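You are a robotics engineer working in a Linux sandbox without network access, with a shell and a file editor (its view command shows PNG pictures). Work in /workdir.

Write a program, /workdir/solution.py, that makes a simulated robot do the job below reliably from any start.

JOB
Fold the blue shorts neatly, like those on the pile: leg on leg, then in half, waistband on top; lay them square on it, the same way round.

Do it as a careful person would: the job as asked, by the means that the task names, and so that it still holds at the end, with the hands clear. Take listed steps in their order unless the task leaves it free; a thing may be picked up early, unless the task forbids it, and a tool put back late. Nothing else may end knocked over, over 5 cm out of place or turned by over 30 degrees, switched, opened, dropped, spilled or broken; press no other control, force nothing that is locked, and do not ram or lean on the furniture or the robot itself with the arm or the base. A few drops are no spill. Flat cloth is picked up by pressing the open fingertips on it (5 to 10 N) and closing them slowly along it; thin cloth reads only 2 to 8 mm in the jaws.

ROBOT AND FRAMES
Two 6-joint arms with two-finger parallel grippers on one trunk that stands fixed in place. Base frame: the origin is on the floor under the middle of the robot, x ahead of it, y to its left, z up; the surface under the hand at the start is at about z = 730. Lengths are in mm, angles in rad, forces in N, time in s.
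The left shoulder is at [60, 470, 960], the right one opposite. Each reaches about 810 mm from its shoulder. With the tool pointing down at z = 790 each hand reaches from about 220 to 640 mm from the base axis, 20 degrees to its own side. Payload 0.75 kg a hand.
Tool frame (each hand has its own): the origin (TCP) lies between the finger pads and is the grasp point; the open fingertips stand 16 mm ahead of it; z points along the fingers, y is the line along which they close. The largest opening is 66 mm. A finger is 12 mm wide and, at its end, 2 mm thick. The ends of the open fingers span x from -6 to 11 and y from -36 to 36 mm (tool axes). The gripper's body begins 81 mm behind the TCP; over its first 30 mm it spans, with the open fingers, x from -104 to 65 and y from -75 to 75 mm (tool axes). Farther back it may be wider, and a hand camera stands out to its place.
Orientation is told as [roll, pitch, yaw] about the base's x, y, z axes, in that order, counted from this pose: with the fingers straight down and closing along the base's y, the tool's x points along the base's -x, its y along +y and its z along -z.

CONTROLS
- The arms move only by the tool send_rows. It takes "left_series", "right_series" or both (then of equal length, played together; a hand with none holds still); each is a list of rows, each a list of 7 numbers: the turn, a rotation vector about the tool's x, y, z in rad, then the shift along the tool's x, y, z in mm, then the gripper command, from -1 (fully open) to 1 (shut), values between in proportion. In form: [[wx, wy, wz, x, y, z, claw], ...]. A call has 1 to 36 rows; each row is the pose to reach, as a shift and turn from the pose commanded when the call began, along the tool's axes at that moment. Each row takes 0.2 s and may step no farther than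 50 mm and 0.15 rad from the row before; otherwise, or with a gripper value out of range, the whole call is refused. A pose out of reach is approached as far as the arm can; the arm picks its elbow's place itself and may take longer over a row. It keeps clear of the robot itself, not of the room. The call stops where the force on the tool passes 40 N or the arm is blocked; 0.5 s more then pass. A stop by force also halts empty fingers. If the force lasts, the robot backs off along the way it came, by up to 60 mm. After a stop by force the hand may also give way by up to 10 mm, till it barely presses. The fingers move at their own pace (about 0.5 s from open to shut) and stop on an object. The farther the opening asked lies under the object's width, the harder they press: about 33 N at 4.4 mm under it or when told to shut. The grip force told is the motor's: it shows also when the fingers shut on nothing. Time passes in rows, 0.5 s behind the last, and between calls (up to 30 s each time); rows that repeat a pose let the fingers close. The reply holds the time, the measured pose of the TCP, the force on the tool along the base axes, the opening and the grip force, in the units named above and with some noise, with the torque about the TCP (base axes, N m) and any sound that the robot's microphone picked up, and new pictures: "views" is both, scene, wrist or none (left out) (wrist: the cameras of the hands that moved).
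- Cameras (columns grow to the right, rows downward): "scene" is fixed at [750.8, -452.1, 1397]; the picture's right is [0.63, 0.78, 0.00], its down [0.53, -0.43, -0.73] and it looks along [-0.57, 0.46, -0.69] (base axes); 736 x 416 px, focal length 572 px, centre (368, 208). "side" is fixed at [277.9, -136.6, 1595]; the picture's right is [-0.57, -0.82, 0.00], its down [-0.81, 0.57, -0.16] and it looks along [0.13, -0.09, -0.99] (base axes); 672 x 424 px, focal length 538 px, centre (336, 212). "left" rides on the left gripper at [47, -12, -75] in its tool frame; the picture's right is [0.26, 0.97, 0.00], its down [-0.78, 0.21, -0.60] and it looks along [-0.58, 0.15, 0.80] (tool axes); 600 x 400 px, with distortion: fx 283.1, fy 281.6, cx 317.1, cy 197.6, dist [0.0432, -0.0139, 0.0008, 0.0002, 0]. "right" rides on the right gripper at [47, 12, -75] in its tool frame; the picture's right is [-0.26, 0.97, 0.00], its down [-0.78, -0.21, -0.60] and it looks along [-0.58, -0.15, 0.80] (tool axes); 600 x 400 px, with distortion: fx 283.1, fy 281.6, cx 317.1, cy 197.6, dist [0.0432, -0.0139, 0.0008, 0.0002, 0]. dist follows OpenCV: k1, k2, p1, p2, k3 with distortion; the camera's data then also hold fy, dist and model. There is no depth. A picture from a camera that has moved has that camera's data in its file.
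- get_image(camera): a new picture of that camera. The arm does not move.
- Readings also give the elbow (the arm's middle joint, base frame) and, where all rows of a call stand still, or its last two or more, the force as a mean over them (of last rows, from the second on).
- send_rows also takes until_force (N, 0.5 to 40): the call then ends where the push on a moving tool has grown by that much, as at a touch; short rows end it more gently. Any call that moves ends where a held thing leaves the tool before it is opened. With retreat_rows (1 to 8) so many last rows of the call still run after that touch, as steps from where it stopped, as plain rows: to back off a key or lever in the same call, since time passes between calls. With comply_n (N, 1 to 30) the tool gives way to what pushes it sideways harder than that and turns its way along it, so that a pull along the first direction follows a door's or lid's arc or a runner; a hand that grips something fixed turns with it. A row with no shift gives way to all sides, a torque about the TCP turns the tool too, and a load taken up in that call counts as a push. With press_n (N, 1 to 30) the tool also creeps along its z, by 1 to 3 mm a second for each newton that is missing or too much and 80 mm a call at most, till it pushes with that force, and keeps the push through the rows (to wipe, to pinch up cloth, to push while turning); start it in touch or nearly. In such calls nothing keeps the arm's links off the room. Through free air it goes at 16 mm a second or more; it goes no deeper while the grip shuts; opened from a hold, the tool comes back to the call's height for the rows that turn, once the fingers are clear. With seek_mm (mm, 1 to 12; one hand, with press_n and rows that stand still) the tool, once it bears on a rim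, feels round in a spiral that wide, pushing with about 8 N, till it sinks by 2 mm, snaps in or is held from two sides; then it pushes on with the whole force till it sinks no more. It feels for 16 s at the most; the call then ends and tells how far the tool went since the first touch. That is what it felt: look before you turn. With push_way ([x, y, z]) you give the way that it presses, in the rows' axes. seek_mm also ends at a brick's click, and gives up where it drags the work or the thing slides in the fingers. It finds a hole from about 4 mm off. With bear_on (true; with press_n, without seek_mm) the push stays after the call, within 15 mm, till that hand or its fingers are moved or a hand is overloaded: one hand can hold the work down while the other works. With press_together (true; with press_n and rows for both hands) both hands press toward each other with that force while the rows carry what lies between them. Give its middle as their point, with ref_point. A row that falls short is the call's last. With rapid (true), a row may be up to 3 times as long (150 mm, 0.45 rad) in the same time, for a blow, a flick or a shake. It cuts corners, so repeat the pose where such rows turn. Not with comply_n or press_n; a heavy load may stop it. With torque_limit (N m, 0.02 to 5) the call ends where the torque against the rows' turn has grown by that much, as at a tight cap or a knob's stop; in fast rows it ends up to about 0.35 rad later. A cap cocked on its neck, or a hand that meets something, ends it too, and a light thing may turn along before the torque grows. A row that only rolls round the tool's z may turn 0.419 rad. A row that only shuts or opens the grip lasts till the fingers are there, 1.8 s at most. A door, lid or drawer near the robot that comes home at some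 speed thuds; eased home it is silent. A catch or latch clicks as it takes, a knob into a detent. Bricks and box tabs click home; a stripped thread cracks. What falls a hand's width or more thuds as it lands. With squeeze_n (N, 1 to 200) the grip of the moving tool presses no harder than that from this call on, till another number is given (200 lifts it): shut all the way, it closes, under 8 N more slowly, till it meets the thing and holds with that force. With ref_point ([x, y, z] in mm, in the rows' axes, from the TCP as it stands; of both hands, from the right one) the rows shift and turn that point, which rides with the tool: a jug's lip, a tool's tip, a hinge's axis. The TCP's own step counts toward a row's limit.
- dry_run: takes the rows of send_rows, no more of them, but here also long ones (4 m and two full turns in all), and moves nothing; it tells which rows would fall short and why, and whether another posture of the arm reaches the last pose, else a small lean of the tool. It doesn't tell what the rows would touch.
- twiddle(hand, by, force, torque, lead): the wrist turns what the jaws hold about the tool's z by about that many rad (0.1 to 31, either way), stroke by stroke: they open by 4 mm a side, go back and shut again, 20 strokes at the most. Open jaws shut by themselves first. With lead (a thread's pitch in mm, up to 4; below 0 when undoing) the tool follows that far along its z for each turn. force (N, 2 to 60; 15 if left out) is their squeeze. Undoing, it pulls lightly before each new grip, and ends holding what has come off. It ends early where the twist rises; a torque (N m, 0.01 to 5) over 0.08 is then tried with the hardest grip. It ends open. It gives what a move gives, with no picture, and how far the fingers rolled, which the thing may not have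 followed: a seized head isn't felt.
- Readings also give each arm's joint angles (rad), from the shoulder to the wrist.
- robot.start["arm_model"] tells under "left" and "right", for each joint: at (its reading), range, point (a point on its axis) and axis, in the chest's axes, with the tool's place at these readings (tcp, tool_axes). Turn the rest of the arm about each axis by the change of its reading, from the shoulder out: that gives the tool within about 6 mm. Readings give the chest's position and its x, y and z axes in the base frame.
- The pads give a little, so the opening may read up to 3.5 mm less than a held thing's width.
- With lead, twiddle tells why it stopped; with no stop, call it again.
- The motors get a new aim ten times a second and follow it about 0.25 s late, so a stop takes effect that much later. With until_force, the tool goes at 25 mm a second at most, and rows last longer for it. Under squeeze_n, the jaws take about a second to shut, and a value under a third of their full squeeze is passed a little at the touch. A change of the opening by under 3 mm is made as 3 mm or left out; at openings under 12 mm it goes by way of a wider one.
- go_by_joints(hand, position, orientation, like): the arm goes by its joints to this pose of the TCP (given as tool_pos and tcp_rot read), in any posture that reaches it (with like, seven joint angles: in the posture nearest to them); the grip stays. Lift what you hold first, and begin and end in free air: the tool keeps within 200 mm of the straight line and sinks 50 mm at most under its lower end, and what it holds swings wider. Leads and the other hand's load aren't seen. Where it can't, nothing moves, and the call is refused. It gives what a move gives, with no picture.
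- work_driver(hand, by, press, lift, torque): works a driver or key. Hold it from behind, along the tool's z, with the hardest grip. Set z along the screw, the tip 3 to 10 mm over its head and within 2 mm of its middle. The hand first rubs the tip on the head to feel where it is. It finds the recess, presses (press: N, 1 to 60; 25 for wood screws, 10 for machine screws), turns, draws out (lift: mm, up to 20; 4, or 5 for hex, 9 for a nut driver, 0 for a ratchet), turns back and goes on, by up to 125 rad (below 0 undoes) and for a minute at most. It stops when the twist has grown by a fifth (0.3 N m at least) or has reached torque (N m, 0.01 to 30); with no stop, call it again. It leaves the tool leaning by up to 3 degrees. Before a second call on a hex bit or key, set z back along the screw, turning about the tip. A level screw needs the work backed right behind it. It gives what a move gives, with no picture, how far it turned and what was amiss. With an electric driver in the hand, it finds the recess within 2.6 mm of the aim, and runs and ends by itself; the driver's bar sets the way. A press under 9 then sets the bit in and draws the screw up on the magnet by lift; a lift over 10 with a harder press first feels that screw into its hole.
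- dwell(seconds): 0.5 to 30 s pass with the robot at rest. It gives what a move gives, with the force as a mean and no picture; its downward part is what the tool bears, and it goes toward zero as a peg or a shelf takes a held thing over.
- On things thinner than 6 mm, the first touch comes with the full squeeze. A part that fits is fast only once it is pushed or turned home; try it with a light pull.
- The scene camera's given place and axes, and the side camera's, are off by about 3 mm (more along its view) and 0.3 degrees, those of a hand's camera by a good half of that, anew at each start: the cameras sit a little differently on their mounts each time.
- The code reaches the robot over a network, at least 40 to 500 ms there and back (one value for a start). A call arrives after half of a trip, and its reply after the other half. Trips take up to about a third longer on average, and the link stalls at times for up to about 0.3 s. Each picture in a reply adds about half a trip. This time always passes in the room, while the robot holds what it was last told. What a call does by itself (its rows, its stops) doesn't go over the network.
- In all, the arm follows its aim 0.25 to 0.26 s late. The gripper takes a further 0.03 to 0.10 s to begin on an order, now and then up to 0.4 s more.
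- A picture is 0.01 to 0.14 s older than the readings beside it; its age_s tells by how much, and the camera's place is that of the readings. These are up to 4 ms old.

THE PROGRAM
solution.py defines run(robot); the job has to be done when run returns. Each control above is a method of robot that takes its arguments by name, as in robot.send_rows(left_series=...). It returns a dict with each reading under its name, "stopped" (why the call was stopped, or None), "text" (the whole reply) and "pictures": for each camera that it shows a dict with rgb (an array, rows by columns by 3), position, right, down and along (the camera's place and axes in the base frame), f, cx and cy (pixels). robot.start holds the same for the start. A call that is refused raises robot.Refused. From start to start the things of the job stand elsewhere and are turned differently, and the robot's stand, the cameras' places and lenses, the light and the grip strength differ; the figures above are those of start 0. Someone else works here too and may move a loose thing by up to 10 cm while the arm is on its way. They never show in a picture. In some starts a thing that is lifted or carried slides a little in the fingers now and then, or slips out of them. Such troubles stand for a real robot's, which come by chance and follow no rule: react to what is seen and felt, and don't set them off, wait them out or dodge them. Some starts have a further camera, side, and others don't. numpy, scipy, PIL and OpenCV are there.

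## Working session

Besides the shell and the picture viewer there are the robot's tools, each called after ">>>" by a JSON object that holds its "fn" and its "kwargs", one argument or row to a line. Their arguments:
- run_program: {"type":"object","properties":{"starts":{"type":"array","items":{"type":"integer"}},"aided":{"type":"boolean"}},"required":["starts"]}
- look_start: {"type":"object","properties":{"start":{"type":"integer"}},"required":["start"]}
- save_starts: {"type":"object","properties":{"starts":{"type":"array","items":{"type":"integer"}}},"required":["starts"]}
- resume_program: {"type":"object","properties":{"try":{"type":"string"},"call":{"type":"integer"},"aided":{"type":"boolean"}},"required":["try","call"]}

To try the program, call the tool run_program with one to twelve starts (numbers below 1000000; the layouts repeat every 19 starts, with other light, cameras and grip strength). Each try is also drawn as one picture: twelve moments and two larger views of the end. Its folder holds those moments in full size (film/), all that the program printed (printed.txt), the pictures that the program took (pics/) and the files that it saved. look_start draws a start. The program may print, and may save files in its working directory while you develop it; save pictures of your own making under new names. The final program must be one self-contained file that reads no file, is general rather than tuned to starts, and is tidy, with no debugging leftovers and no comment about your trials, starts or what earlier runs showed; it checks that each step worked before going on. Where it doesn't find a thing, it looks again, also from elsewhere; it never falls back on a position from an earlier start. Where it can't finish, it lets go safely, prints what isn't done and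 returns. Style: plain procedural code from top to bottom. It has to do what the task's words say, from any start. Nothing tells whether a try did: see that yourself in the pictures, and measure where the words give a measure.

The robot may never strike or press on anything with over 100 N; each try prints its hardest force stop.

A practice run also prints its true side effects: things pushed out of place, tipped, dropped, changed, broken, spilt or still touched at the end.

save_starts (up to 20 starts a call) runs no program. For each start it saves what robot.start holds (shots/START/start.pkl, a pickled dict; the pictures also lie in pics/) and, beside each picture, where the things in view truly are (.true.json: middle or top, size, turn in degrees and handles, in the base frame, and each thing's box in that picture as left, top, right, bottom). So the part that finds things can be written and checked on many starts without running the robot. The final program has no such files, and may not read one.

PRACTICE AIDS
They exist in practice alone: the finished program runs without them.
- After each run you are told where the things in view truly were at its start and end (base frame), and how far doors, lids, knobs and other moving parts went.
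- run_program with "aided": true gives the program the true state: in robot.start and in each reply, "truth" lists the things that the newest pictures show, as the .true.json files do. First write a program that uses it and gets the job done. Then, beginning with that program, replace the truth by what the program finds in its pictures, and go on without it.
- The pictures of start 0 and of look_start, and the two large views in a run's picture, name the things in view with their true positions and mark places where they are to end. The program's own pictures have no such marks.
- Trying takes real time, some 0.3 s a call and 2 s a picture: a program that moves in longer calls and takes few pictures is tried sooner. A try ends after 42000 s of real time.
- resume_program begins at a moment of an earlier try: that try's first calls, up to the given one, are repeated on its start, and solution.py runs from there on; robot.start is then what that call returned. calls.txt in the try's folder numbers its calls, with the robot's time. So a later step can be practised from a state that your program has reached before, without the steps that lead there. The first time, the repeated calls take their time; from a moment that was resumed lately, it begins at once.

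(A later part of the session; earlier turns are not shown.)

>>> {"fn": "run_program", "kwargs": {
  "starts": [300,301,302,303,304,305,306,307,308,309,310,311]
}}

```text
start 300: the program ran to its end; ended at 202 s after 113 calls; force stops 0; side effects: none; picture: runs/044_start300/film.png
truly, at the start (base frame, mm): blue shorts middle [428.0, -110.0, 733.0], its own corners (two of the hem, then the upper outer ends) [[190.0, 207.0, 736.0], [190.0, -427.0, 736.0], [670.0, -308.0, 737.0], [669.0, 85.0, 740.0]], the middle of its top edge [670.0, -110.0, 732.0], 100% lying open; short hedge middle [407.0, 440.0, 746.0], turned -93.0 degrees; short hedge middle [355.0, 445.0, 746.0], turned -92.0 degrees
truly, at the end (base frame, mm): blue shorts middle [381.0, -637.0, 771.0], its own corners (two of the hem, then the upper outer ends) [[442.0, -796.0, 764.0], [457.0, -820.0, 761.0], [525.0, -711.0, 765.0], [528.0, -692.0, 782.0]], the middle of its top edge [537.0, -513.0, 762.0], 32% lying open; folded red shorts middle [390.0, -659.0, 754.0], turned -92.0 degrees; folded grey shorts middle [381.0, -667.0, 738.0], turned -93.0 degrees

start 301: the program ran to its end; ended at 194 s after 103 calls; force stops 0; side effects: none; picture: runs/044_start301/film.png
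truly, at the start (base frame, mm): blue shorts middle [428.0, -110.0, 733.0], its own corners (two of the hem, then the upper outer ends) [[190.0, 207.0, 736.0], [190.0, -427.0, 736.0], [670.0, -308.0, 737.0], [669.0, 85.0, 740.0]], the middle of its top edge [670.0, -110.0, 732.0], 100% lying open; folded red shorts middle [431.0, -660.0, 754.0], turned -87.0 degrees; folded grey shorts middle [423.0, -661.0, 738.0], turned -90.0 degrees
truly, at the end (base frame, mm): blue shorts middle [426.0, -653.0, 772.0], its own corners (two of the hem, then the upper outer ends) [[472.0, -818.0, 763.0], [515.0, -825.0, 754.0], [577.0, -715.0, 759.0], [572.0, -708.0, 783.0]], the middle of its top edge [578.0, -522.0, 769.0], 32% lying open; short hedge middle [355.0, 445.0, 746.0], turned -92.0 degrees; short hedge middle [407.0, 440.0, 746.0], turned -93.0 degrees; short hedge middle [459.0, 450.0, 746.0], turned -88.0 degrees; folded red shorts middle [436.0, -663.0, 754.0], turned -89.0 degrees; short hedge middle [511.0, 442.0, 746.0], turned -88.0 degrees; folded grey shorts middle [427.0, -673.0, 738.0], turned -90.0 degrees; short hedge middle [563.0, 452.0, 746.0], turned -91.0 degrees

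start 302: the program ran to its end; ended at 238 s after 103 calls; force stops 0; side effects: none; picture: runs/044_start302/film.png
truly, at the start (base frame, mm): blue shorts middle [428.0, 40.0, 733.0], its own corners (two of the hem, then the upper outer ends) [[190.0, 357.0, 736.0], [190.0, -277.0, 736.0], [670.0, -158.0, 737.0], [669.0, 235.0, 740.0]], the middle of its top edge [670.0, 40.0, 732.0], 100% lying open; short hedge middle [407.0, 590.0, 746.0], turned -93.0 degrees; short hedge middle [511.0, 592.0, 746.0], turned -88.0 degrees; short hedge middle [459.0, 600.0, 746.0], turned -88.0 degrees; short hedge middle [355.0, 595.0, 746.0], turned -92.0 degrees; short hedge middle [563.0, 602.0, 746.0], turned -91.0 degrees; short hedge middle [615.0, 595.0, 746.0], turned -88.0 degrees
truly, at the end (base frame, mm): blue shorts middle [373.0, -482.0, 772.0], its own corners (two of the hem, then the upper outer ends) [[419.0, -662.0, 765.0], [448.0, -666.0, 758.0], [507.0, -556.0, 765.0], [510.0, -544.0, 783.0]], the middle of its top edge [524.0, -368.0, 763.0], 31% lying open; folded red shorts middle [385.0, -512.0, 754.0], turned -94.0 degrees; folded grey shorts middle [375.0, -516.0, 738.0], turned -96.0 degrees; short hedge middle [355.0, 595.0, 746.0], turned -92.0 degrees; short hedge middle [407.0, 590.0, 746.0], turned -93.0 degrees; short hedge middle [459.0, 600.0, 746.0], turned -88.0 degrees; short hedge middle [511.0, 592.0, 746.0], turned -88.0 degrees

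start 303: the program ran to its end; ended at 215 s after 113 calls; force stops 0; side effects: none; picture: runs/044_start303/film.png
truly, at the start (base frame, mm): blue shorts middle [451.0, -1.0, 733.0], its own corners (two of the hem, then the upper outer ends) [[236.0, 332.0, 736.0], [192.0, -301.0, 736.0], [678.0, -215.0, 737.0], [705.0, 177.0, 741.0]], the middle of its top edge [692.0, -17.0, 732.0], 100% lying open; folded red shorts middle [396.0, -590.0, 754.0], turned -100.0 degrees; folded grey shorts middle [393.0, -581.0, 738.0], turned -103.0 degrees
truly, at the end (base frame, mm): blue shorts middle [393.0, -572.0, 771.0], its own corners (two of the hem, then the upper outer ends) [[423.0, -746.0, 764.0], [449.0, -748.0, 780.0], [526.0, -666.0, 767.0], [530.0, -653.0, 783.0]], the middle of its top edge [562.0, -472.0, 764.0], 31% lying open; folded red shorts middle [395.0, -593.0, 754.0], turned -101.0 degrees; short hedge middle [355.0, 495.0, 746.0], turned -92.0 degrees; short hedge middle [407.0, 490.0, 746.0], turned -93.0 degrees; folded grey shorts middle [388.0, -592.0, 738.0], turned -103.0 degrees; short hedge middle [459.0, 500.0, 746.0], turned -88.0 degrees; short hedge middle [511.0, 492.0, 746.0], turned -88.0 degrees; short hedge middle [563.0, 502.0, 746.0], turned -91.0 degrees; short hedge middle [615.0, 495.0, 746.0], turned -88.0 degrees

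start 304: the program ran to its end; ended at 232 s after 117 calls; force stops 0; side effects: none; picture: runs/044_start304/film.png
truly, at the start (base frame, mm): blue shorts middle [478.0, -110.0, 733.0], its own corners (two of the hem, then the upper outer ends) [[240.0, 207.0, 736.0], [240.0, -427.0, 736.0], [720.0, -308.0, 737.0], [719.0, 85.0, 740.0]], the middle of its top edge [720.0, -110.0, 732.0], 100% lying open
truly, at the end (base frame, mm): blue shorts middle [484.0, -593.0, 771.0], its own corners (two of the hem, then the upper outer ends) [[559.0, -748.0, 762.0], [571.0, -764.0, 769.0], [633.0, -664.0, 761.0], [633.0, -645.0, 779.0]], the middle of its top edge [630.0, -466.0, 758.0], 31% lying open; short hedge middle [405.0, 445.0, 746.0], turned -92.0 degrees; short hedge middle [457.0, 440.0, 746.0], turned -93.0 degrees; folded red shorts middle [489.0, -614.0, 754.0], turned -88.0 degrees; short hedge middle [509.0, 450.0, 746.0], turned -88.0 degrees; folded grey shorts middle [481.0, -621.0, 738.0], turned -90.0 degrees; short hedge middle [561.0, 442.0, 746.0], turned -88.0 degrees; short hedge middle [613.0, 452.0, 746.0], turned -91.0 degrees

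start 305: the program ran to its end; ended at 236 s after 102 calls; force stops 0; side effects: none; picture: runs/044_start305/film.png
truly, at the start (base frame, mm): blue shorts middle [420.0, 82.0, 733.0], its own corners (two of the hem, then the upper outer ends) [[181.0, 398.0, 737.0], [183.0, -236.0, 736.0], [662.0, -115.0, 737.0], [660.0, 277.0, 741.0]], the middle of its top edge [662.0, 83.0, 732.0], 100% lying open; folded red shorts middle [361.0, -463.0, 754.0], turned -93.0 degrees; folded grey shorts middle [353.0, -461.0, 738.0], turned -95.0 degrees
truly, at the end (base frame, mm): blue shorts middle [355.0, -453.0, 772.0], its own corners (two of the hem, then the upper outer ends) [[427.0, -613.0, 762.0], [444.0, -622.0, 772.0], [489.0, -527.0, 764.0], [496.0, -513.0, 787.0]], the middle of its top edge [500.0, -331.0, 767.0], 30% lying open; folded red shorts middle [359.0, -472.0, 754.0], turned -93.0 degrees; folded grey shorts middle [352.0, -477.0, 738.0], turned -94.0 degrees

start 306: the program ran to its end; ended at 247 s after 104 calls; force stops 0; side effects: none; picture: runs/044_start306/film.png
truly, at the start (base frame, mm): blue shorts middle [428.0, -110.0, 733.0], its own corners (two of the hem, then the upper outer ends) [[190.0, 207.0, 736.0], [190.0, -427.0, 736.0], [670.0, -308.0, 737.0], [669.0, 85.0, 740.0]], the middle of its top edge [670.0, -110.0, 732.0], 100% lying open; folded red shorts middle [383.0, -641.0, 754.0], turned -90.0 degrees; folded grey shorts middle [375.0, -642.0, 738.0], turned -93.0 degrees
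truly, at the end (base frame, mm): blue shorts middle [369.0, -611.0, 772.0], its own corners (two of the hem, then the upper outer ends) [[428.0, -773.0, 763.0], [438.0, -798.0, 763.0], [509.0, -685.0, 764.0], [503.0, -675.0, 786.0]], the middle of its top edge [519.0, -494.0, 765.0], 31% lying open; short hedge middle [355.0, 445.0, 746.0], turned -92.0 degrees; short hedge middle [407.0, 440.0, 746.0], turned -93.0 degrees; short hedge middle [459.0, 450.0, 746.0], turned -88.0 degrees; folded red shorts middle [377.0, -643.0, 754.0], turned -93.0 degrees; short hedge middle [511.0, 442.0, 746.0], turned -88.0 degrees; folded grey shorts middle [366.0, -648.0, 738.0], turned -95.0 degrees; short hedge middle [563.0, 452.0, 746.0], turned -91.0 degrees

start 307: the program ran to its end; ended at 228 s after 106 calls; force stops 0; side effects: none; picture: runs/044_start307/film.png
truly, at the start (base frame, mm): blue shorts middle [428.0, -60.0, 733.0], its own corners (two of the hem, then the upper outer ends) [[190.0, 257.0, 736.0], [190.0, -377.0, 736.0], [670.0, -258.0, 737.0], [669.0, 135.0, 740.0]], the middle of its top edge [670.0, -60.0, 732.0], 100% lying open; folded red shorts middle [404.0, -567.0, 754.0], turned -91.0 degrees; folded grey shorts middle [396.0, -566.0, 738.0], turned -94.0 degrees
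truly, at the end (base frame, mm): blue shorts middle [397.0, -558.0, 771.0], its own corners (two of the hem, then the upper outer ends) [[441.0, -721.0, 763.0], [461.0, -738.0, 761.0], [544.0, -632.0, 759.0], [543.0, -618.0, 785.0]], the middle of its top edge [554.0, -439.0, 765.0], 32% lying open; short hedge middle [355.0, 495.0, 746.0], turned -92.0 degrees; short hedge middle [407.0, 490.0, 746.0], turned -93.0 degrees; folded red shorts middle [408.0, -573.0, 754.0], turned -92.0 degrees; folded grey shorts middle [398.0, -582.0, 738.0], turned -93.0 degrees; short hedge middle [511.0, 492.0, 746.0], turned -88.0 degrees; short hedge middle [563.0, 502.0, 746.0], turned -91.0 degrees; short hedge middle [615.0, 495.0, 746.0], turned -88.0 degrees

start 308: the program ran to its end; ended at 207 s after 113 calls; force stops 0; side effects: none; picture: runs/044_start308/film.png
truly, at the start (base frame, mm): blue shorts middle [428.0, 40.0, 733.0], its own corners (two of the hem, then the upper outer ends) [[190.0, 357.0, 736.0], [190.0, -277.0, 736.0], [670.0, -158.0, 737.0], [669.0, 235.0, 740.0]], the middle of its top edge [670.0, 40.0, 732.0], 100% lying open; short hedge middle [407.0, 590.0, 746.0], turned -93.0 degrees; short hedge middle [511.0, 592.0, 746.0], turned -88.0 degrees; short hedge middle [459.0, 600.0, 746.0], turned -88.0 degrees; short hedge middle [355.0, 595.0, 746.0], turned -92.0 degrees; folded red shorts middle [373.0, -480.0, 754.0], turned -88.0 degrees; short hedge middle [563.0, 602.0, 746.0], turned -91.0 degrees; folded grey shorts middle [366.0, -481.0, 738.0], turned -90.0 degrees; short hedge middle [615.0, 595.0, 746.0], turned -88.0 degrees
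truly, at the end (base frame, mm): blue shorts middle [352.0, -465.0, 772.0], its own corners (two of the hem, then the upper outer ends) [[407.0, -632.0, 763.0], [438.0, -641.0, 758.0], [502.0, -524.0, 765.0], [506.0, -505.0, 782.0]], the middle of its top edge [496.0, -325.0, 762.0], 32% lying open; folded red shorts middle [364.0, -484.0, 754.0], turned -88.0 degrees; folded grey shorts middle [355.0, -493.0, 738.0], turned -89.0 degrees; short hedge middle [355.0, 595.0, 746.0], turned -92.0 degrees; short hedge middle [407.0, 590.0, 746.0], turned -93.0 degrees; short hedge middle [459.0, 600.0, 746.0], turned -88.0 degrees

start 309: the program ran to its end; ended at 219 s after 102 calls; force stops 0; side effects: none; picture: runs/044_start309/film.png
truly, at the start (base frame, mm): blue shorts middle [446.0, 57.0, 733.0], its own corners (two of the hem, then the upper outer ends) [[210.0, 375.0, 737.0], [207.0, -259.0, 736.0], [687.0, -142.0, 737.0], [688.0, 250.0, 741.0]], the middle of its top edge [688.0, 56.0, 732.0], 100% lying open
truly, at the end (base frame, mm): blue shorts middle [362.0, -536.0, 771.0], its own corners (two of the hem, then the upper outer ends) [[391.0, -714.0, 764.0], [422.0, -722.0, 768.0], [511.0, -601.0, 763.0], [513.0, -596.0, 788.0]], the middle of its top edge [528.0, -412.0, 768.0], 32% lying open; folded red shorts middle [382.0, -560.0, 754.0], turned -91.0 degrees; folded grey shorts middle [373.0, -570.0, 738.0], turned -93.0 degrees

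start 310: the program ran to its end; ended at 217 s after 115 calls; force stops 0; side effects: none; picture: runs/044_start310/film.png
truly, at the start (base frame, mm): blue shorts middle [428.0, -60.0, 733.0], its own corners (two of the hem, then the upper outer ends) [[190.0, 257.0, 736.0], [190.0, -377.0, 736.0], [670.0, -258.0, 737.0], [669.0, 135.0, 740.0]], the middle of its top edge [670.0, -60.0, 732.0], 100% lying open
truly, at the end (base frame, mm): blue shorts middle [346.0, -558.0, 771.0], its own corners (two of the hem, then the upper outer ends) [[406.0, -720.0, 763.0], [414.0, -739.0, 765.0], [501.0, -619.0, 765.0], [503.0, -607.0, 783.0]], the middle of its top edge [501.0, -421.0, 765.0], 32% lying open; folded red shorts middle [359.0, -579.0, 754.0], turned -92.0 degrees; folded grey shorts middle [349.0, -586.0, 738.0], turned -94.0 degrees; short hedge middle [615.0, 495.0, 746.0], turned -88.0 degrees

start 311: the program ran to its end; ended at 195 s after 104 calls; force stops 0; side effects: none; picture: runs/044_start311/film.png
truly, at the start (base frame, mm): blue shorts middle [428.0, -60.0, 733.0], its own corners (two of the hem, then the upper outer ends) [[190.0, 257.0, 736.0], [190.0, -377.0, 736.0], [670.0, -258.0, 737.0], [669.0, 135.0, 740.0]], the middle of its top edge [670.0, -60.0, 732.0], 100% lying open; folded red shorts middle [412.0, -569.0, 754.0], turned -100.0 degrees; folded grey shorts middle [408.0, -561.0, 738.0], turned -102.0 degrees
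truly, at the end (base frame, mm): blue shorts middle [405.0, -562.0, 771.0], its own corners (two of the hem, then the upper outer ends) [[430.0, -743.0, 756.0], [430.0, -758.0, 738.0], [543.0, -648.0, 765.0], [547.0, -613.0, 785.0]], the middle of its top edge [565.0, -453.0, 764.0], 32% lying open; folded red shorts middle [410.0, -574.0, 754.0], turned -99.0 degrees; short hedge middle [355.0, 495.0, 746.0], turned -92.0 degrees; short hedge middle [407.0, 490.0, 746.0], turned -93.0 degrees; lounge door latch bolt middle [93.0, -924.0, 1034.0], slid to -0.0 (shut 0.0, open 12.0); folded grey shorts middle [404.0, -573.0, 738.0], turned -102.0 degrees; short hedge middle [459.0, 500.0, 746.0], turned -88.0 degrees; short hedge middle [511.0, 492.0, 746.0], turned -88.0 degrees; short hedge middle [563.0, 502.0, 746.0], turned -91.0 degrees
truly, parts that move: lounge door latch bolt slides from 0 (shut) to 12 (open) mm: -0 at the start, -0 to -0 on the way, -0 at the end
```

```bash
cd /workdir && for d in runs/044_start*; do echo "== $d: $(wc -c < $d/printed.txt) bytes"; cat $d/printed.txt; done; ls runs/044_start300 runs/044_start300/film; ls runs/044_start300/pics | tail -12; cat dev/top.py; cat dev/tops.sh; cat dev/t_box.py
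```

```text
== runs/044_start300: 0 bytes
== runs/044_start301: 0 bytes
== runs/044_start302: 0 bytes
== runs/044_start303: 0 bytes
== runs/044_start304: 0 bytes
== runs/044_start305: 0 bytes
== runs/044_start306: 0 bytes
== runs/044_start307: 0 bytes
== runs/044_start308: 0 bytes
== runs/044_start309: 0 bytes
== runs/044_start310: 0 bytes
== runs/044_start311: 0 bytes
runs/044_start300:
calls.txt
film
film.png
pics
printed.txt
solution.py

runs/044_start300/film:
00_0s.png
01_16s.png
02_40s.png
03_55s.png
04_68s.png
05_89s.png
06_107s.png
07_121s.png
08_143s.png
09_163s.png
10_189s.png
11_202s.png
122_right.json
122_right.png
123_scene.json
123_scene.png
124_side.json
124_side.png
131_right.json
131_right.png
132_scene.json
132_scene.png
133_side.json
133_side.png
# top views: python dev/top.py out.png cols x0 x1 y0 y1 scale z files...
import sys, numpy as np, cv2, os
sys.path.insert(0,'/workdir/dev'); import ortho as O
out=sys.argv[1]; cols=int(sys.argv[2]); x0,x1,y0,y1,s,z=map(float,sys.argv[3:9]); ims=[]
for f in sys.argv[9:]:
    im=O.grid(O.ortho(O.load(f),z,(x0,x1),(y0,y1),s),(x0,x1),(y0,y1),s,100)[...,::-1].copy()
    im=np.clip(im*1.35,0,255).astype('u1')
    cv2.putText(im,f.split('/')[1]+' '+os.path.basename(f)[:-4],(30,im.shape[0]-8),0,0.45,(255,255,255),1); ims.append(im)
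while len(ims)%cols: ims.append(np.zeros_like(ims[0]))
cv2.imwrite(out,np.vstack([np.hstack(ims[k:k+cols]) for k in range(0,len(ims),cols)]))
#!/bin/bash
# top views of the laid packets of a run: dev/tops.sh 026 starts...
r=$1; shift; fs=""
for k in "$@"; do
f=$(python - <<PY
import sys,glob; sys.path.insert(0,'/workdir/dev'); import replay as R
run='${r}_start$k'
rs=R.replies(run)
import pickle
n0=pickle.load(open(f'/workdir/runs/{run}/measured.pkl','rb'))[2]
c=[(p,cam) for n,stage,p,x in rs for cam in x['pictures'] if n<=n0 and cam in ('side','right') and n>n0-4]
side=[q for q in c if q[1]=='side']
p,cam=(side or c)[-1]
print(f'runs/{run}/pics/{p}_{cam}.png')
PY
); fs="$fs $f"; done
python dev/top.py pics/t.png 3 180 620 -450 30 0.9 775 $fs
import sys; sys.path.insert(0,'/workdir/dev'); import replay as R, numpy as np, glob, os
for r in sys.argv[1:]:
  for d in sorted(glob.glob(f'/workdir/runs/{r}_start*')):
    run=os.path.basename(d); T={}
    for n,stage,p,x in R.replies(run):
        if stage in('laid','measured'):
            for t in x.get('truth') or []: T[t['name']]=t
    if 'folded red shorts' not in T: print(run,'-'); continue
    red,b=T['folded red shorts'],T['blue shorts']; a=np.radians(red['yaw']+90); A=np.array([[np.cos(a),np.sin(a)],[-np.sin(a),np.cos(a)]])
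    L=lambda p:((np.array(p)[...,:2]-red['centre'][:2])@A.T)
    C,O,N=L(b['corners']),L(b['own_corners']),L(b['neck']); P=np.vstack([C,O,N])
    lo,hi=P.min(0),P.max(0)
    print(run.ljust(13),'size',(hi-lo).round(),'over near %3.0f far %3.0f left %3.0f right %3.0f'%(-139-lo[0],hi[0]-139,hi[1]-158.5,-158.5-lo[1]),'nearL',C[3].round(),'nearR',C[0].round(),'neck',N.round(),'hem',O[:2].round().tolist(),'waist',O[2:].round().tolist(),'top',b['top_z'],'mid',L(b['centre']).round())
```

```bash
cd /workdir && sed -n 300,720p solution.py
```

```text
                         loss="soft_l1", f_scale=scale).x


def offset_seen(views, hand, outline, pose, spot, z):
    """How far the blue edges round a spot lie from where the pose has them, in this hand's view; None if unseen."""
    views = [view for view in views if view["camera"] == hand]
    points, shift = edge_points(views, "blue", z), np.zeros(2)
    spots = local(pose, points)
    outward = np.column_stack([outside(outline, spots + step) - outside(outline, spots) for step in np.eye(2)])
    if len(points):     # a finger that mirrors the table has blue beyond it; a true edge has not
        points = points[evidence(views, "blue", world(pose, spots + 4 * outward)[None], z)[0] < 0.5]
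    for gate in (45, 15, 6):
        spots = local(pose, points - shift)
        chosen = points[(np.abs(outside(outline, spots)) < gate) & (distance(spots, spot) < 55 + gate)]
        if len(chosen) < 15:
            return None
        shift = shift_onto(chosen, outline, pose, gate / 5, shift)
    return shift


def calibrate(views, pose):
    """Fits the errors of cameras and joints, and the spread shorts' pose, to the shorts' edges. Also tells the misfit."""
    cameras = sorted({view["camera"] for view in views})
    doubts = [ARM_DOUBT if camera in HANDS else MOUNT_DOUBT for camera in cameras]
    cuts = np.cumsum([len(doubt) for doubt in doubts])

    def unpack(x):
        *parts, shift = np.split(x, cuts)
        return {camera: part * doubt for camera, part, doubt in zip(cameras, parts, doubts)}, pose + shift * [5, 5, 0.02]

    def misfits(x, chosen):
        errors, shorts = unpack(x)
        found = [on_plane(view, lines, TABLE + 3, errors[view["camera"]]) for view, lines in zip(views, chosen)]
        return [(outside(SPREAD, local(shorts, places)), span) for places, span in found]

    def residuals(x, chosen, weight):
        return np.concatenate([weight * gap / (span + 0.5) for gap, span in misfits(x, chosen)] + [x[:-3]])

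    x = np.zeros(cuts[-1] + 3)
    every = [view["lines"]["blue"][::1 + len(view["lines"]["blue"]) // 100] for view in views]
    for gate, weight in ((70, 0.1), (12, 0.3)):
        chosen = [lines[(np.abs(gap) < gate) & (span < 3.5)] for lines, (gap, span) in zip(every, misfits(x, every))]
        x = least_squares(residuals, x, loss="soft_l1", max_nfev=25, args=(chosen, weight)).x
    return *unpack(x), np.median(np.abs(np.concatenate([gap for gap, _ in misfits(x, every)])))


# ---------------------------------------------------------------- reach

def pointing(yaw, tilt=0.0, toward=0.0):
    """The tool whose fingers close across the direction yaw, tilted from straight down towards a direction."""
    return turn(tilt * at_height(unit(toward - np.pi / 2), 0)) @ turn([0, 0, yaw]) @ FINGERS_DOWN


def bearing(hand, place):
    return np.arctan2(place[1] - SHOULDER[hand][1], place[0] - SHOULDER[hand][0])


def spare_reach(hand, tip, tool):
    """By how much the wrist stays inside the space that shoulder and elbow can bring it to."""
    wrist = tip - 216 * tool[:, 2] - SHOULDER[hand]
    out, up = np.hypot(wrist[0], wrist[1]), wrist[2]
    if np.arctan2(up, out) > 0.152:
        return 604 - np.hypot(out, up)
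    return 300 - np.hypot(max(out - 302.4, 0), up - 46.3)


def first_in_reach(hand, tip, tools, margin):
    return tools[np.argmax([min(spare_reach(hand, tip, tool), margin) for tool in tools])]


def leaning(hand, tip, yaw, level=False):
    """The most upright tool that reaches the point and clears the robot; with level, both fingertips stay at one height."""
    toward, tilts = bearing(hand, tip), np.arange(0, 0.86 if level else 1.45, 0.01)
    by_the_trunk = tip[0] < 255 and tip[2] < 880 and spare_reach(hand, tip, FINGERS_DOWN) > 40
    if by_the_trunk and not (level and abs(np.sin(yaw)) > 0.8):
        toward, tilts = np.pi, [min((255 - tip[0]) / 105, 0.6)]
    towards = [toward]
    if level:
        square = yaw if np.cos(toward - yaw) > 0 else yaw + np.pi
        towards = square + np.array([0, 0.15, 0.3, 0.5]) * np.arcsin(np.sin(toward - square))
    for way in towards:
        tool = first_in_reach(hand, tip, [pointing(yaw, tilt, way) for tilt in tilts], 26 if level else 16)
        if spare_reach(hand, tip, tool) >= 22:
            break
    return tool


def within_reach(hand, tip, tool):
    """The tool, leant away from the shoulder as far as the reach needs."""
    axis = at_height(unit(bearing(hand, tip) - np.pi / 2), 0)
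    return first_in_reach(hand, tip, [turn(tilt * axis) @ tool for tilt in np.arange(0, 0.6, 0.01)], 16)


# ---------------------------------------------------------------- moving

def take_bearings(hand):
    """Starts the hand's plan afresh from where it stands."""
    (tip, tool), (true_tip, true_tool) = reading(hand, state["reply"]), where(hand)
    state["aim"][hand] = (tip, tool)
    state["plan"][hand] = (true_tip, true_tool, state["plan"][hand][2])
    state["trim"][hand] = (tip - true_tip, tool @ true_tool.T)


def play(robot, paths, views=None, **options):
    """Runs rows of (fingertip place, tool, opening) for each hand."""
    count = max(len(path) for path in paths.values())
    paths = {hand: path + path[-1:] * (count - len(path)) for hand, path in paths.items()}
    for first in range(0, count, 36):
        series = {"views": views} if views and first + 36 >= count else {}
        for hand, path in paths.items():
            (first_tip, first_tool), (shift, rotation) = state["aim"][hand], state["trim"][hand]
            rows = series[hand + "_series"] = []
            for row in path[first:first + 36]:
                tip, tool = row[0] + shift, rotation @ row[1]
                step = first_tool.T @ (tip - TIP * tool[:, 2] - first_tip + TIP * first_tool[:, 2])
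                rows.append(np.r_[turn_vector(first_tool.T @ tool), step, np.clip(1 - 2 * row[2] / OPEN, -1, 1)].tolist())
                state["aim"][hand], state["plan"][hand] = (tip, tool), row
        try:
            state["reply"] = robot.send_rows(**series, **options)
            trouble = state["reply"]["stopped"] or ("out of reach" if "out of reach" in state["reply"]["text"] else None)
        except robot.Refused as refusal:
            trouble = refusal
        if trouble:
            for hand in paths:
                take_bearings(hand)
            raise Failed(f"a move ended early ({trouble})")


def move(robot, ways, step=45.0, hold=0, **options):
    """Leads the hands together through waypoints of (fingertip place, tool, opening); what one leaves out stays as it is."""
    paths = {}
    for hand in ways:
        (tip, tool), (shift, rotation) = state["aim"][hand], state["trim"][hand]
        paths[hand] = [(tip - shift, rotation.T @ tool, state["plan"][hand][2])]
    last = {hand: state["plan"][hand] for hand in ways}
    for index in range(max(len(way) for way in ways.values())):
        legs, count = {}, 1
        for hand, way in ways.items():
            start, given = paths[hand][-1], way[min(index, len(way) - 1)]
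            goal = last[hand] = (*given, *last[hand][len(given):])
            shift, spin = goal[0] - start[0], turn_vector(goal[1] @ start[1].T)
            legs[hand] = (start, shift, spin, goal[2])
            count = max(count, int(np.ceil(np.linalg.norm(shift) / step)), int(np.ceil(np.linalg.norm(spin) / 0.14)))
        for hand, ((tip, tool, gap), shift, spin, opening) in legs.items():
            for share in np.arange(1, count + 1) / count:
                paths[hand].append((tip + share * shift, turn(share * spin) @ tool, (1 - share) * gap + share * opening))
    play(robot, {hand: path[1:] + path[-1:] * hold for hand, path in paths.items()}, **options)


def carry(robot, ways, **options):
    """Moves through waypoints of (fingertip place, yaw), leaning the tools no more than their reach needs."""
    move(robot, {hand: [(tip, leaning(hand, tip, yaw)) for tip, yaw in way] for hand, way in ways.items()}, 35, **options)


def miss(hand):
    """The shift and the turn from where the hand truly stands to where it is meant to be."""
    (tip, tool), (goal_tip, goal_tool, _) = where(hand), state["plan"][hand]
    return goal_tip - tip, turn_vector(goal_tool @ tool.T)


def trim(hands):
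    """Adds what the soft joints leave the hands short by to their next commands."""
    for hand in hands:
        (shift, rotation), (short, twist) = state["trim"][hand], miss(hand)
        short, twist = np.clip(short * [0.9, 0.9, 0.7], -20, 20), np.clip(twist, -0.07, 0.07)
        state["trim"][hand] = (shift + short, turn(twist) @ rotation)


def retarget(hand, shift):
    """Shifts the place where the hand is meant to be; settle then takes it there."""
    state["plan"][hand] = (state["plan"][hand][0] + shift, *state["plan"][hand][1:])
    state["trim"][hand] = (state["trim"][hand][0] - shift, state["trim"][hand][1])


def settle(robot, hands, tolerance):
    """Comes down afresh on the same place, with trimmed commands, until the hands truly stand there."""
    for _ in range(3):
        misses = {hand: miss(hand) for hand in hands}
        hands = [hand for hand, (short, twist) in misses.items()
                 if np.linalg.norm(short * [1, 1, 0.35]) > tolerance or np.linalg.norm(twist) > 0.007 * tolerance]
        if not hands:
            return
        trim(hands)
        plans = {hand: state["plan"][hand] for hand in hands}
        ways = {hand: [(tip - back * tool[:, 2],) for back in (40, 40, 20, 0)] for hand, (tip, tool, _) in plans.items()}
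        move(robot, ways, hold=1)


def hover(robot, grips, z, **options):
    """Brings the hands over grips of (place, yaw, opening, dip). The finger that dip points to stands that much lower."""
    ways = {}
    for hand, (place, yaw, opening, dip) in grips.items():
        tool = leaning(hand, at_height(place, z), yaw, True)
        lacking = max(1 - opening * abs(tool[2, 1]) / (np.linalg.norm(dip) + 1e-6), 0)     # leaning may dip it already
        tool = turn(lacking * np.cross([0, 0, 1], at_height(dip, 0)) / opening) @ tool
        tip = at_height(place, z + 23)
        ways[hand] = [(tip - 45 * tool[:, 2], tool, opening), (tip,)]
    move(robot, ways, hold=2, **options)


def pressing(place, tool, z):
    """Where to send fingertips that are to press on the level z: the farther the arm reaches, the more it gives."""
    return at_height(place, z + 6 - 22 * np.hypot(tool[0, 2], tool[1, 2]))


def touch(robot, hands, z):
    """Sets the fingertips on what lies under them, pressing on until each hand feels it."""
    rises = (6, 0, 0, 0, 0, 0)
    for _ in range(5):
        plans = {hand: state["plan"][hand] for hand in hands}
        paths = {hand: [(pressing(tip, tool, z + up), tool, gap) for up in rises]
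                 for hand, (tip, tool, gap) in plans.items()}
        try:
            play(robot, paths, press_n=4)
        except Failed:
            continue
        hands, rises = [hand for hand in hands if state["reply"][hand + "_force"][2] < 5], (0, 0, 0)
        if not hands:
            return


def note_sinking(hands):
    """Brings plan and aim up to date with how far the hands sank while they pressed."""
    for hand in hands:
        tip, tool, opening = state["plan"][hand]
        sunk = at_height((0, 0), pressing(tip, tool, where(hand)[0][2] - 11)[2] - tip[2])
        state["aim"][hand] = (state["aim"][hand][0] + sunk, state["aim"][hand][1])
        state["plan"][hand] = (tip + sunk, tool, opening)


def shut(robot, shifts, force, pace):
    """Shuts the pressed fingertips along the cloth, by pace millimetres a row, while each hand moves by its shift."""
    paths = {hand: [] for hand in shifts}
    for hand, shift in shifts.items():
        tip, tool, opening = state["plan"][hand]
        for row, gap in enumerate([*np.arange(opening - pace, 12, -pace), 0.0]):
            share = min((opening - gap + pace / 2) / opening, 1)
            nudge = 0.15 * (-1) ** row      # a row without any shift would wait for the fingers
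            paths[hand].append((tip + at_height(share * shift + nudge, 0), tool, gap))
    try:
        play(robot, paths, press_n=force)
        note_sinking(shifts)
    except Failed as why:
        print("The fingers may not have shut well:", why)


def release(robot, hands, opening, sweeps=None, rises=(3, 8)):
    """Opens the fingers and lifts them off; with sweeps they first brush aside, which lays a pinched edge out again."""
    if sweeps:      # a gripper that is late to open would drag the cloth along
        move(robot, {hand: [(*state["plan"][hand][:2], 14.0)] for hand in hands})
    ways = {hand: [] for hand in hands}
    for hand in hands:
        start, tool, gap = state["plan"][hand]
        for row, up in enumerate((*rises, 25, 55, 85), 1):
            tip = start + at_height(sweeps[hand] * min(row / len(rises), 1) if sweeps else (0, 0), up)
            tip[0] = max(tip[0], min(start[0] + up / 2, 270))      # away from the trunk
            ways[hand].append((tip, within_reach(hand, tip, tool), max(gap + (opening - gap) * min(row / 3, 1), 14)))
    try:
        move(robot, ways)
    except Failed:      # cloth that drops from between the fingers ends the move
        move(robot, {hand: way[-1:] for hand, way in ways.items()})


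# ---------------------------------------------------------------- looking

def both(tip, yaw, tilt):
    """A post of (fingertip place, yaw, tilt) for the left hand, and its mirror image for the right."""
    return {LEFT: (tip, yaw, tilt), RIGHT: ((tip[0], -tip[1], tip[2]), -yaw, tilt)}


ROUND = (both((340, 190, 980), -0.3, 0.0), both((560, 230, 980), -2.0, 0.3), both((430, 250, 1100), -1.2, 0.0),
         both((290, 430, 1100), -0.6, -0.2))
HIGH_ROUND = (both((330, 250, 1130), -0.2, 0.0), both((450, 330, 1100), -1.5, 0.1), both((290, 560, 1100), 0.0, -0.1))
OVER_TURNED = both((440, 280, 1020), -1.0, 0.1)
OVER_CROSSWISE = both((400, 280, 1020), -1.0, 0.1)
OVER_HALVED = {LEFT: ((380, 370, 1020), -0.6, 0.1), RIGHT: ((380, -80, 1020), 0.9, 0.2)}
ASIDE = both((340, 330, 1040), -0.5, 0.0)


def over_pile(pile):
    x, y = world(pile, MIDDLE)
    return {RIGHT: ((max(x - 130, 290), y - 40, 1080), 0.0, 0.0)}


def round_pile(pile):
    (x, y), side = world(pile, MIDDLE), world(pile, (MIDDLE[0], 0))[1]
    return [{RIGHT: ((max(x - 110, 285), y - 50, 1080), 0.0, -0.25), LEFT: ((x, side + 120, 1045), -1.4, 0.22)},
            {RIGHT: ((x + 10, y - 50, 1080), 0.0, 0.0)}]


def go_to(robot, post, **options):
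    ways = {}
    for hand, (tip, yaw, tilt) in post.items():
        tip = np.array(tip, float)
        ways[hand] = [(tip, pointing(yaw, tilt, bearing(hand, tip)), OPEN)]
    move(robot, ways, **options)


def shoot(robot, *posts):
    """Takes the open hands to the posts for a picture each, then adds those of the fixed cameras."""
    shots = []
    for post in posts:
        go_to(robot, post, hold=2, views="wrist")
        shots += [(hand, state["reply"]) for hand in state["reply"]["pictures"]]
    return shots + [(camera, robot.get_image(camera=camera)) for camera in state["cameras"] if camera not in HANDS]


def look(robot, *posts):
    return [make_view(*shot) for shot in shoot(robot, *posts)]


def last_views():
    return [make_view(camera, state["reply"]) for camera in state["reply"]["pictures"]]


def locate(robot, post, colour, outline, z, angle):
    """Finds an outline from a post, or else from all round, and makes sure that the cloth has that shape."""
    for posts in ((post,), HIGH_ROUND):
        views = look(robot, *posts)
        pose = find(views, colour, outline, z, angle)
        if pose is not None and mismatch(views, colour, outline, pose, z) < 0.12:
            return pose
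    raise Failed(f"the {colour} shorts don't lie as they should")


def survey(robot):
    """Looks the table over from several sides, calibrates the arms and cameras, and finds the spread shorts and the pile."""
    for posts in (ROUND, HIGH_ROUND + ROUND):
        shots = shoot(robot, *posts)
        state["cast"] = {camera: colour_cast([reply["pictures"][camera] for name, reply in shots if name == camera])
                         for camera in state["cameras"]}
        views = [make_view(*shot) for shot in shots]
        shorts = search(views, "blue", SPREAD, TABLE + 3, 0.0)
        if shorts is None:
            continue
        state["error"], shorts, misfit = calibrate(views, shorts)
        for hand in HANDS:
            take_bearings(hand)
        pile = find(views, "red", FOLDED, PILE_EDGE, 0.0)
        if misfit < 2 and pile is not None:
            return shorts, pile
    raise Failed("the spread shorts and the pile weren't found")


# ---------------------------------------------------------------- sliding and pinching cloth

def swing(start, end, count):
    """Poses on the way from one pose to another, turning about the one point that stays in place."""
    angle = end[2] - start[2]
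    pivot = np.linalg.solve(np.eye(2) - axes(angle).T, end[:2] - start[:2] @ axes(angle))
    return [np.r_[pivot + (start[:2] - pivot) @ axes(angle * share), start[2] + angle * share]
            for share in np.linspace(0, 1, count)]


def glide(start, end, spot, count):
    """Poses on the way from one pose to another, with one spot going straight."""
    ends = [np.r_[world(pose, spot), pose[2]] for pose in (start, end)]
    return [placed(spot, (x, y), angle) for x, y, angle in np.linspace(*ends, count)]


def clear_of(pile, outline, pose, gap):
    """The pose, moved to the left as far as is needed to leave a gap to the pile."""
    return pose + [0, max(world(pile, FOLDED)[:, 1].max() + gap - world(pose, outline)[:, 1].min(), 0), 0]


def slide(robot, outline, poses, spots, z, stretch, opening=50.0):
    """Presses both hands on the shorts and slides them through the poses, drawing the cloth between the hands taut.

    It is left undone where the shorts no longer lie at the first pose; the caller looks at the outcome in any case."""
    yaws, spots = {}, dict(spots)
    for hand in HANDS:
        reaches = [distance(world(pose, spots[hand]), SHOULDER[hand][:2]) for pose in poses]
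        farthest = poses[np.argmax(reaches)]
        yaws[hand] = bearing(hand, world(farthest, spots[hand])) - farthest[2]
        spots[hand] = spots[hand] - max(max(reaches) - 698, 0) * unit(yaws[hand])
    along = (spots[LEFT] - spots[RIGHT]) / distance(spots[LEFT], spots[RIGHT])
    ways = {hand: [] for hand in HANDS}
    for index, pose in enumerate(poses[1:], 1):
        for hand, sign in ((LEFT, 0.5), (RIGHT, -0.5)):
            place = world(pose, spots[hand] + sign * stretch * min(index / 3, 1) * along)
            tool = leaning(hand, at_height(place, z), pose[2] + yaws[hand], True)
            ways[hand].append((pressing(place, tool, z), tool))
    try:
        hover(robot, {hand: (world(poses[0], spots[hand]), poses[0][2] + yaws[hand], opening, (0, 0)) for hand in HANDS}, z,
              views="wrist")
        if mismatch(last_views(), "blue", outline, poses[0], z) < 0.15:
            settle(robot, HANDS, 4)
            touch(robot, HANDS, z)
            move(robot, ways, 30, press_n=5)
            note_sinking(HANDS)
    except Failed as why:
        print("A slide was cut short:", why)
    release(robot, HANDS, max(opening, 28.0))


def pinch(robot, outline, pose, edges, z, opening, beside, force, pace, follow):
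    """Pinches edges given as (spot, side, yaw, dip): one finger lands so far beside the edge, the other on the cloth.

    While the fingers shut, the hand goes inward by the share follow of its opening, so that the outer finger scoops.
    Without follow the edge is a corner, and the hand is aimed at it in both directions."""
    out = {hand: side * leftward(pose) for hand, (_, side, _, _) in edges.items()}
    hover(robot, {hand: (world(pose, spot) - (opening / 2 - beside) * out[hand], pose[2] + yaw, opening, dip * out[hand])
                  for hand, (spot, _, yaw, dip) in edges.items()}, z, views="wrist")
    views = last_views()
    for hand, (spot, _, _, _) in edges.items():
        offset = offset_seen(views, hand, outline, pose, spot, z)
        if offset is None:
            raise Failed(f"the edge to be pinched isn't under the {hand} hand")
        if follow:
            offset = -outside(outline, local(pose, [world(pose, spot) - offset]))[0] * out[hand]
        retarget(hand, at_height(offset, 0))
    settle(robot, edges, 2.5)
    touch(robot, list(edges), z)
    shut(robot, {hand: -follow * opening * out[hand] for hand in edges}, force, pace)


# ---------------------------------------------------------------- leg on leg

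CORNER = {LEFT: np.array([458.0, 198.0]), RIGHT: np.array([28.0, 315.0])}   # the waist's and the hem's
CORNER_YAW = {LEFT: -np.pi, RIGHT: 0.0}
# A corner is let go this far short: brushing it out carries it on, and the lower leg is to show a little,
```

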